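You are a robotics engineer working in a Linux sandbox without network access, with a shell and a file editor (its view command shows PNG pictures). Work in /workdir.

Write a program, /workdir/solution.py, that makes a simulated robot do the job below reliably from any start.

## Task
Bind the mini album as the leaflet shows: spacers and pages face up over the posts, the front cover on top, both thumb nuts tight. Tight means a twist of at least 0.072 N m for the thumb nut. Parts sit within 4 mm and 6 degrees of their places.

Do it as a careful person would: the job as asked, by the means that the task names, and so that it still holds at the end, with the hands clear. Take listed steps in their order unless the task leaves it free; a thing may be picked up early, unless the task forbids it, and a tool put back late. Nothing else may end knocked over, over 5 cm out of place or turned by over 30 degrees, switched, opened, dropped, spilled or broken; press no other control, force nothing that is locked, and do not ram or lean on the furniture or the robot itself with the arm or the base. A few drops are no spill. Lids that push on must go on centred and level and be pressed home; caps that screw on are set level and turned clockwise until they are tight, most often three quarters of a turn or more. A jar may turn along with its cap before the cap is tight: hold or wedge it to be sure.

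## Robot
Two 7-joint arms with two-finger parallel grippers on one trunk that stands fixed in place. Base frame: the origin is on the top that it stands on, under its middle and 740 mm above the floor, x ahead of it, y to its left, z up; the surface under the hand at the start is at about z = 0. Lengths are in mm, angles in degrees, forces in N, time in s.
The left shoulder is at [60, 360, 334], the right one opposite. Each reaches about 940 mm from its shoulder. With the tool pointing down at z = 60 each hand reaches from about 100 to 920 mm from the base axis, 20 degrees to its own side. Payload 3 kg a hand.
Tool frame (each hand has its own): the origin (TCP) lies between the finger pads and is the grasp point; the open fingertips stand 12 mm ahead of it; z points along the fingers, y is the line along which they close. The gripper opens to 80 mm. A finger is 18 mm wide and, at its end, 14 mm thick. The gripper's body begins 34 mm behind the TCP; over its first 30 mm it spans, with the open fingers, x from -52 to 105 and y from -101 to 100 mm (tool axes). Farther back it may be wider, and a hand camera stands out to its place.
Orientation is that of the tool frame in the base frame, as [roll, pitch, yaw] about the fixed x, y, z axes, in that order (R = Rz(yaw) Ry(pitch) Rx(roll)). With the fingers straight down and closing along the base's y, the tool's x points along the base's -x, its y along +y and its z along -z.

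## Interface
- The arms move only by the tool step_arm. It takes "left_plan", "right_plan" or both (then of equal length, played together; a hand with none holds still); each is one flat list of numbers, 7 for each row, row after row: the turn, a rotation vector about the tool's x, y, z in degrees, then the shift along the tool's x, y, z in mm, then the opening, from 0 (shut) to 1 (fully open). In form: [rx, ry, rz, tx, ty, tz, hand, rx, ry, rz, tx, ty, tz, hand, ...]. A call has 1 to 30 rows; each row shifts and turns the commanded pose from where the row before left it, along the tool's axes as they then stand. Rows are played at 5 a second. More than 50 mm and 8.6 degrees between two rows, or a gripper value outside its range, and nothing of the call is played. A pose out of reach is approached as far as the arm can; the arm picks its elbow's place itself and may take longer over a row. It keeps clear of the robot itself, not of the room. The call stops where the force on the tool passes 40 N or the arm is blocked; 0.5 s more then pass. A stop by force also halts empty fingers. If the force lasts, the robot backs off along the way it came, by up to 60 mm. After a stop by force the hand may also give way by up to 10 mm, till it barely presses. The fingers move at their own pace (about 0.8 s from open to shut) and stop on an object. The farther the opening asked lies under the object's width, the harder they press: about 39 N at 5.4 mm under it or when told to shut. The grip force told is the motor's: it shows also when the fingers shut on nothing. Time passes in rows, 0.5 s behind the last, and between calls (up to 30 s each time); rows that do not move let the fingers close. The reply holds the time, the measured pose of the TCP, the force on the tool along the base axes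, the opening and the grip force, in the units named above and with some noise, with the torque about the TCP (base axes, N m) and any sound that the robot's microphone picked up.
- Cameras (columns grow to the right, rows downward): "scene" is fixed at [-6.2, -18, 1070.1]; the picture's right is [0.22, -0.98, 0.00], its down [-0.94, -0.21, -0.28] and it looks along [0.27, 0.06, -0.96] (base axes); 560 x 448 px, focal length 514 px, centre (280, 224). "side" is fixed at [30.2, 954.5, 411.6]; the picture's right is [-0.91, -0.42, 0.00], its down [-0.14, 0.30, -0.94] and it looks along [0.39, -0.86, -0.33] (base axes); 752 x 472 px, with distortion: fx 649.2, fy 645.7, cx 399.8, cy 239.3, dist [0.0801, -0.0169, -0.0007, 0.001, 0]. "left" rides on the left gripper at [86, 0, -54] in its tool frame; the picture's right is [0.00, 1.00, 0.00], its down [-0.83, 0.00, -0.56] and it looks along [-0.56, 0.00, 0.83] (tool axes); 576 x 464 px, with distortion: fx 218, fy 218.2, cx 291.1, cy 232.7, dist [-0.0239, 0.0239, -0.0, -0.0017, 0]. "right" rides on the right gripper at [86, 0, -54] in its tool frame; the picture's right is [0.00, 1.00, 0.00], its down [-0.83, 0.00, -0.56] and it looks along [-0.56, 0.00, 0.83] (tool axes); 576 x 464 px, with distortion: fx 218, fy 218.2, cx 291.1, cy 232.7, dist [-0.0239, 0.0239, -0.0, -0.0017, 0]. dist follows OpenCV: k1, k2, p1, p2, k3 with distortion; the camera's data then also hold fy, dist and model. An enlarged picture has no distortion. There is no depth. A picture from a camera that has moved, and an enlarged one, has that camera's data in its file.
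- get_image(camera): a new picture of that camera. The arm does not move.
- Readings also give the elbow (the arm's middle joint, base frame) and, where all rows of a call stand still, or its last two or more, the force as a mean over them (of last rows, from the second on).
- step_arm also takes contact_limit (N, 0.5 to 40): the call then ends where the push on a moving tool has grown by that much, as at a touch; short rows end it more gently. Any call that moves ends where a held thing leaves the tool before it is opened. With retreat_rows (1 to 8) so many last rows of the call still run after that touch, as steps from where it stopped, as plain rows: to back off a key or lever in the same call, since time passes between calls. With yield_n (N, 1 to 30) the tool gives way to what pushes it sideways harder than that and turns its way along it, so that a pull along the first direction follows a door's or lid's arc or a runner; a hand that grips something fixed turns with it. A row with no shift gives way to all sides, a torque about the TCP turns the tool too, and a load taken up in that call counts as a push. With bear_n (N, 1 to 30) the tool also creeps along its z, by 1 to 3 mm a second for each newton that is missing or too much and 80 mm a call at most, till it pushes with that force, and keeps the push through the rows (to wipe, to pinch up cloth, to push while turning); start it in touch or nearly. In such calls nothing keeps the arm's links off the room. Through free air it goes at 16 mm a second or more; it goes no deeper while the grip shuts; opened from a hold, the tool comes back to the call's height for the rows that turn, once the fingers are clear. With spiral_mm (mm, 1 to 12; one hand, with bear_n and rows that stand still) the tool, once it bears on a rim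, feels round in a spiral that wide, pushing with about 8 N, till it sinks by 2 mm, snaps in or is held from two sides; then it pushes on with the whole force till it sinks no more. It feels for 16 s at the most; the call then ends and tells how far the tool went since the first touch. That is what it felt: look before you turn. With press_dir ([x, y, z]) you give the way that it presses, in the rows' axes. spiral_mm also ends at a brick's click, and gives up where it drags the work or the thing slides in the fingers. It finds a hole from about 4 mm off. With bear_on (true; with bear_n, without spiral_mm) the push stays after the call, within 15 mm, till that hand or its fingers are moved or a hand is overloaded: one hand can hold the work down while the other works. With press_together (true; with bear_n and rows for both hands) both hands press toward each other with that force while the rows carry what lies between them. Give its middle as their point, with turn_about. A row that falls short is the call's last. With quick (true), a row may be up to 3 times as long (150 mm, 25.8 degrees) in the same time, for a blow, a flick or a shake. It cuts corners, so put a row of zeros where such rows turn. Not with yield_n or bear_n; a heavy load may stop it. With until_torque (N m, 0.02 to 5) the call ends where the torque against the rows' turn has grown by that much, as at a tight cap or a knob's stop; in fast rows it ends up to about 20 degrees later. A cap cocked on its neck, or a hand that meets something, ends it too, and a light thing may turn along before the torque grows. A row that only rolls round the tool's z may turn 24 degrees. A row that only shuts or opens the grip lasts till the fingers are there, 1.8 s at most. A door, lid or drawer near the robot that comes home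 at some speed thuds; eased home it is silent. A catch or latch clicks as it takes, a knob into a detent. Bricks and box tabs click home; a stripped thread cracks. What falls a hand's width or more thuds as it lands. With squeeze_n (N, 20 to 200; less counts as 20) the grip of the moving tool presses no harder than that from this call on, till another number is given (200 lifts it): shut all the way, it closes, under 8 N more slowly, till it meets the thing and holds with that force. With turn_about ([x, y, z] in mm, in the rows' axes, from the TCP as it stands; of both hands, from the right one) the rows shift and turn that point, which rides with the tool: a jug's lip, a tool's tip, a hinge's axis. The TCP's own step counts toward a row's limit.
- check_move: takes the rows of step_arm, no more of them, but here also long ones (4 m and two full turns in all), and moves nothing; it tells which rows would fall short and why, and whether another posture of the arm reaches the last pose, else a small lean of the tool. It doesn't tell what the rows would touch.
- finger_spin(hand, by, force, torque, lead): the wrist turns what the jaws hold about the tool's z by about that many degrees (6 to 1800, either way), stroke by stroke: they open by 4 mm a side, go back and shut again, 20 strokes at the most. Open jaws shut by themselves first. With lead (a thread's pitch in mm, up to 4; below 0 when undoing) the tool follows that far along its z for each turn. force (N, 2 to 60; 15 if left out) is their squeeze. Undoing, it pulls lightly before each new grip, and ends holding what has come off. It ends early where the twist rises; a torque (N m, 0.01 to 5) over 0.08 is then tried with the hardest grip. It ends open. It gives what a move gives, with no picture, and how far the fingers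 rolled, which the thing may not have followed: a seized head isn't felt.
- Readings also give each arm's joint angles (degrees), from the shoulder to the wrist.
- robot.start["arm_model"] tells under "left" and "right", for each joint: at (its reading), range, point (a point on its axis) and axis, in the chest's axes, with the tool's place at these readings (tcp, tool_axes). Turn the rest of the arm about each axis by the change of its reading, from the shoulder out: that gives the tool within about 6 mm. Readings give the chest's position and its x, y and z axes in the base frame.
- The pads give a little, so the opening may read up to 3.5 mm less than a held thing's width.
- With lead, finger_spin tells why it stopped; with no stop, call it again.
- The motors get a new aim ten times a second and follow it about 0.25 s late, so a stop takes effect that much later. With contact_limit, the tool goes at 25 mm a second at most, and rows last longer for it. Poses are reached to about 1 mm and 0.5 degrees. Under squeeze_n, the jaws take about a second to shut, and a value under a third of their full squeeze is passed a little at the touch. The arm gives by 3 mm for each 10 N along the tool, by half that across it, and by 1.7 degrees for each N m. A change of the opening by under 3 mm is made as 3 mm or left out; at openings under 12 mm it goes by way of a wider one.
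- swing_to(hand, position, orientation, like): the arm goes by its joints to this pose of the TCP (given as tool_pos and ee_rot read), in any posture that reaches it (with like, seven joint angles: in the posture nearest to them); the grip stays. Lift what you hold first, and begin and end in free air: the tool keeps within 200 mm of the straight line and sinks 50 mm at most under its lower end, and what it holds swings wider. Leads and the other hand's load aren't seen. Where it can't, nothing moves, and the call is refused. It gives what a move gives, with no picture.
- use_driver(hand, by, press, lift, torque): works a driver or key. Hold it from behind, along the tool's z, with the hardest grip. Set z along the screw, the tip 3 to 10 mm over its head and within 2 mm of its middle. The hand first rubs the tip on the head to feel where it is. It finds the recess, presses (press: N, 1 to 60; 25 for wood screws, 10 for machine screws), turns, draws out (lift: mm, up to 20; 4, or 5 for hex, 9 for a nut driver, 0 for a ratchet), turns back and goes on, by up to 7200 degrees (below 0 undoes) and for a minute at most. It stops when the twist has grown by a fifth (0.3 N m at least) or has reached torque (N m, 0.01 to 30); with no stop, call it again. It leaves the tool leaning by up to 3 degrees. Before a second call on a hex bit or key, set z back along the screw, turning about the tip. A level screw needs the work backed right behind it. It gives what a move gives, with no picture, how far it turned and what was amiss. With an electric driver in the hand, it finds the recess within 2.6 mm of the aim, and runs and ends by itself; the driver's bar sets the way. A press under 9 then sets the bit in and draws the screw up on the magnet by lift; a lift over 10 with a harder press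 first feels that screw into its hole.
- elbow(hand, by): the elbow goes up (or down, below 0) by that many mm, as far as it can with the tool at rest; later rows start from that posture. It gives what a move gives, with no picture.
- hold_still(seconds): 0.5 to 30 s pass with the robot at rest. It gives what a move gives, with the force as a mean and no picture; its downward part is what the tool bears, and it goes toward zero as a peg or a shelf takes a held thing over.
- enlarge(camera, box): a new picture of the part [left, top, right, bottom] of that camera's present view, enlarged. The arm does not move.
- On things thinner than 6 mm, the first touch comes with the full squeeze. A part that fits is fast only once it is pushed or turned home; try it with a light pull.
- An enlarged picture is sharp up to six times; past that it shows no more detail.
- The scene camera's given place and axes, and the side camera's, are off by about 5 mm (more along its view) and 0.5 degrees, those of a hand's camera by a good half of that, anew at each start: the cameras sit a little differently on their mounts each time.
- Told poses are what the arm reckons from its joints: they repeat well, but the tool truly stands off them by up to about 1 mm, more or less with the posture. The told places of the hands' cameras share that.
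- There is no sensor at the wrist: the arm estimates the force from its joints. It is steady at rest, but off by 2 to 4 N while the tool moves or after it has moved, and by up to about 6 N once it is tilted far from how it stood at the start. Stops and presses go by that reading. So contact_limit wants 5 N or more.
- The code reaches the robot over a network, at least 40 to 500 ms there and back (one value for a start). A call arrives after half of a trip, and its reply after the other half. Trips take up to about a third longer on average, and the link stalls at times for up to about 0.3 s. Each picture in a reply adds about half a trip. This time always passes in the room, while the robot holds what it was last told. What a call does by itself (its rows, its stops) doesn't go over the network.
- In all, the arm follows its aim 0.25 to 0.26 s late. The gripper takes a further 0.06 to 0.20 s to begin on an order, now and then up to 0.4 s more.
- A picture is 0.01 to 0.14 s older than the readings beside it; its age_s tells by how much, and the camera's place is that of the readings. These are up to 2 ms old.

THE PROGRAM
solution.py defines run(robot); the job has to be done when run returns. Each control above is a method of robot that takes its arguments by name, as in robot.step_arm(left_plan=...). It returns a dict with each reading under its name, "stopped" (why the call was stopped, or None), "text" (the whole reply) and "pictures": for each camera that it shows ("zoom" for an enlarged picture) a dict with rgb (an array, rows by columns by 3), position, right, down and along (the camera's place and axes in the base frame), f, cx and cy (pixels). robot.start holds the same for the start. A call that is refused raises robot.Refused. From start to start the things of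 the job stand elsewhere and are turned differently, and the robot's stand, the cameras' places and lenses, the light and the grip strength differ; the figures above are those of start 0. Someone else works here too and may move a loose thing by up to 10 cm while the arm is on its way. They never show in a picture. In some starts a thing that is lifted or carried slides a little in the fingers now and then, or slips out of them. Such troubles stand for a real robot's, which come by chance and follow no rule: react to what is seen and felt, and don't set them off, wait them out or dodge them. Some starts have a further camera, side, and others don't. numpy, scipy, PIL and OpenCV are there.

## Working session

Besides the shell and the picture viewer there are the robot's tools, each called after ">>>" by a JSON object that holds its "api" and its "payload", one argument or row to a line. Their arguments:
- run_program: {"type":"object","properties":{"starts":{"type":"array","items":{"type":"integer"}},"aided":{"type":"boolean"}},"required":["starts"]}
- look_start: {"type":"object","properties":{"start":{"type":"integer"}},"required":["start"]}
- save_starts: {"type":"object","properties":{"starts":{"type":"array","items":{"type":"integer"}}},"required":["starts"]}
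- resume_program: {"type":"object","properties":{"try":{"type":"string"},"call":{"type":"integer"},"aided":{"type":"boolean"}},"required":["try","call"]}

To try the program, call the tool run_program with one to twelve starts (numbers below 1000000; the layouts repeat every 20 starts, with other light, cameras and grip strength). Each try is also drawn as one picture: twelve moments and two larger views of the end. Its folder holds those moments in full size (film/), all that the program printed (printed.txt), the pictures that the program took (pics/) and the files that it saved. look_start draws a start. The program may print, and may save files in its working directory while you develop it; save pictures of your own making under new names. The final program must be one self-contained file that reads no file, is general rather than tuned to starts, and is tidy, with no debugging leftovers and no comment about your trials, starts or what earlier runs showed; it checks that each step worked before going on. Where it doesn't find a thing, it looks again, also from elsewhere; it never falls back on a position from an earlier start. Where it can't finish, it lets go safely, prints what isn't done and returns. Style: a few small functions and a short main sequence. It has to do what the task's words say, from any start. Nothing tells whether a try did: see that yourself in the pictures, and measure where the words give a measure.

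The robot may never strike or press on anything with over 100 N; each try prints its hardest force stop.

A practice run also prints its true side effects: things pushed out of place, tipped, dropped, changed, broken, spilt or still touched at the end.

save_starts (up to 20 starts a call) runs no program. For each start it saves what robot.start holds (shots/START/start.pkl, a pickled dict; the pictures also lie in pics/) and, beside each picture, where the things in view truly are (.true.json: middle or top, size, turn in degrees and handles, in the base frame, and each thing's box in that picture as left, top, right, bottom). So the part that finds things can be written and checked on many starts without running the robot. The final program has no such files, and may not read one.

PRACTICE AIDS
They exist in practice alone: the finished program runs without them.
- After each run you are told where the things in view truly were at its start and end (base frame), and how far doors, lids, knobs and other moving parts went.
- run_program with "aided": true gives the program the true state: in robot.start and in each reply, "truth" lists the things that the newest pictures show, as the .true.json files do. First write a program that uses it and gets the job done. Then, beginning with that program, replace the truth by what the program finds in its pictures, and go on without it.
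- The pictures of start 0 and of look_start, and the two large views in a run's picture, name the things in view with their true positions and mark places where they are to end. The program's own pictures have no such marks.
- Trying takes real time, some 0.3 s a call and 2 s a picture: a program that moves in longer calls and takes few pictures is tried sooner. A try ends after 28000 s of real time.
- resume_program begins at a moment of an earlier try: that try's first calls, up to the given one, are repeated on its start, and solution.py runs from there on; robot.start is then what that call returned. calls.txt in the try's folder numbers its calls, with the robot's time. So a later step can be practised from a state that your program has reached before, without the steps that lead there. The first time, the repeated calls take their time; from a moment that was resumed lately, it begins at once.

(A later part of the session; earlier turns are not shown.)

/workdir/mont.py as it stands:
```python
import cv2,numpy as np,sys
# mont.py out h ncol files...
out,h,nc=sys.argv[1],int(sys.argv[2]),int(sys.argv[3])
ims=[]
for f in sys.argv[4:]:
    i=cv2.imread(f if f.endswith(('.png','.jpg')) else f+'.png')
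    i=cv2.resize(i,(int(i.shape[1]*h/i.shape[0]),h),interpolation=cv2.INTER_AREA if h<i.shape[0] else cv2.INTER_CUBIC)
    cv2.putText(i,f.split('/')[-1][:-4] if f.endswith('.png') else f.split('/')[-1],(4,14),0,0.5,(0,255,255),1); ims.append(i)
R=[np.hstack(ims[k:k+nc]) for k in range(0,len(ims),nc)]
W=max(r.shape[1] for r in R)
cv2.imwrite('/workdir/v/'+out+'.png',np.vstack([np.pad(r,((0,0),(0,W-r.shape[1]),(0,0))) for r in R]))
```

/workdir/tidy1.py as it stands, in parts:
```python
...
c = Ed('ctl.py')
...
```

```bash
cd /workdir && python3 - <<'E'
import glob
for r in sorted(glob.glob('runs/059_*')):
    calls=[l.split() for l in open(r+'/calls.txt')]
    t=[float(c[1]) for c in calls]
    print(r,[(int(c[0]),round(t[i]-t[i-1])) for i,c in enumerate(calls) if c[3]=='finger_spin'])
E
ls runs/059_start50000 runs/059_start50000/film; cd runs; python3 ../mont.py a 520 3 $(ls 059_start50000/pics/*zoom.png | sort -t/ -k3 -n | tail -3) $(ls 059_start54010/pics/*zoom.png | sort -t/ -k3 -n | tail -3); cat ../disc.py | head -20; cat ../summ.py | head -30
```

```text
runs/059_start50000 [(340, 63), (347, 68), (353, 12), (381, 62), (388, 69), (394, 11), (400, 12)]
runs/059_start51002 [(325, 63), (333, 70), (339, 12), (382, 63), (389, 69), (395, 13), (401, 11)]
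runs/059_start52004 [(331, 63), (338, 69), (344, 12), (373, 63), (381, 68), (388, 14), (394, 12)]
runs/059_start53007 [(328, 63), (336, 68), (342, 13), (372, 62), (379, 69), (385, 13), (391, 13)]
runs/059_start54010 [(352, 63), (359, 69), (365, 12), (394, 63), (401, 68), (407, 12), (414, 12)]
runs/059_start55011 [(329, 65), (336, 71), (342, 12), (369, 64), (376, 71), (382, 13), (388, 13)]
runs/059_start56012 [(337, 63), (344, 68), (350, 11), (379, 64), (387, 67), (393, 12), (399, 12)]
runs/059_start57015 [(358, 63), (366, 70), (372, 12), (402, 63), (409, 69), (415, 12), (421, 12)]
runs/059_start58016 [(366, 62), (373, 70), (379, 13), (410, 63), (417, 70), (424, 12), (430, 14)]
runs/059_start59017 [(330, 63), (338, 70), (344, 13), (372, 63), (380, 68), (386, 12), (392, 13)]
runs/059_start60018 [(341, 63), (348, 69), (354, 13), (384, 62), (391, 69), (398, 13), (404, 12)]
runs/059_start61013 [(333, 64), (342, 70), (349, 13), (377, 64), (385, 69), (392, 12), (398, 12)]
runs/059_start50000:
calls.txt
film
film.png
pics
printed.txt
solution.py

runs/059_start50000/film:
00_0s.png
01_52s.png
02_106s.png
03_137s.png
04_176s.png
05_239s.png
06_315s.png
07_394s.png
08_491s.png
09_609s.png
10_878s.png
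11_1149s.png
import re,glob,sys
for d in sorted(glob.glob(sys.argv[1])):
    L=open(d+'/log.txt').read().split('\n')
    for i,l in enumerate(L):
        if l.startswith('  grip') and 'x=33.0' in l:
            out=[d[5:], re.search(r'pitch=(\d+)',l)[1]]; miss=''
            for k in L[i+1:i+30]:
                if k.startswith('  grip'): break
                if 'locate blue' in k and len(out)==2: out.append(k[k.index('['):] if '[' in k else 'None')
                if 'approach miss' in k: miss=k[15:]
                m=re.match(r"#\d+ step_arm L \{'(contact_limit|squeeze_n)': \d+\} \[(.*?)\] \[(.*?)\] ([\d.]+) ([\d.]+)",k)
                if m and m[1]=='contact_limit': out.append('z'+m[2].split(', ')[2]+('!' if 'stopped' in k else ''))
                if m and m[1]=='squeeze_n': out.append('w'+m[4]+' fz'+m[3].split(', ')[2])
                if 'in hand change' in k: out.append(k[16:]); break
                if '!!!!!' in k: out.append(k); break
            print(*out)
import re,glob,sys,numpy as np
for d in sorted(glob.glob('runs/%s_*'%sys.argv[1])):
    L=open(d+'/log.txt').read().split('\n'); sp=[]
    for l in L:
        m=re.search(r'fingers rolled: ([\d.]+) strokes: (\d+)',l)
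        if m: sp.append('%d/%s%s'%(float(m[1]),m[2],'!' if 'twist' in l else '?' if 'stopped' in l else ''))
    print(d[5:], ' '.join(sp), [l for l in L if re.search('crack|thud|sound',l)][:3] or '')
```

View /workdir/v/a.png

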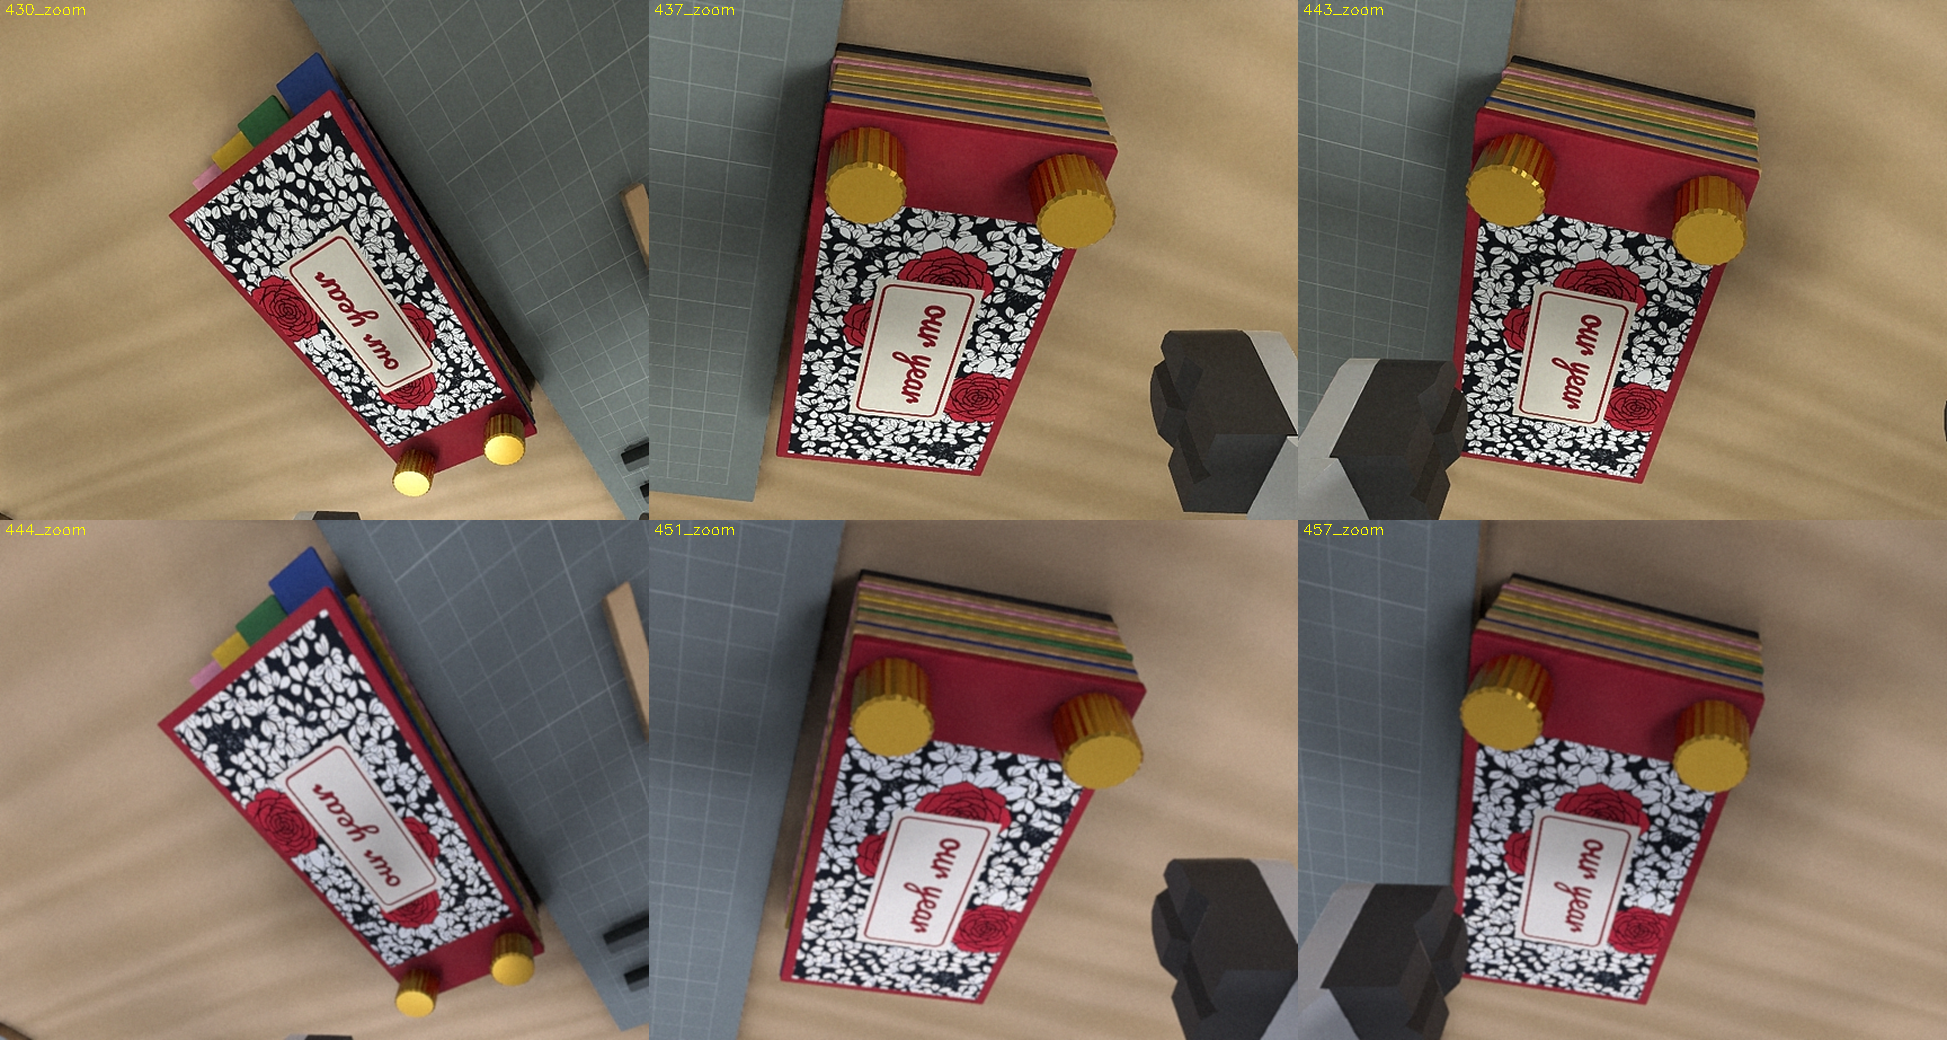

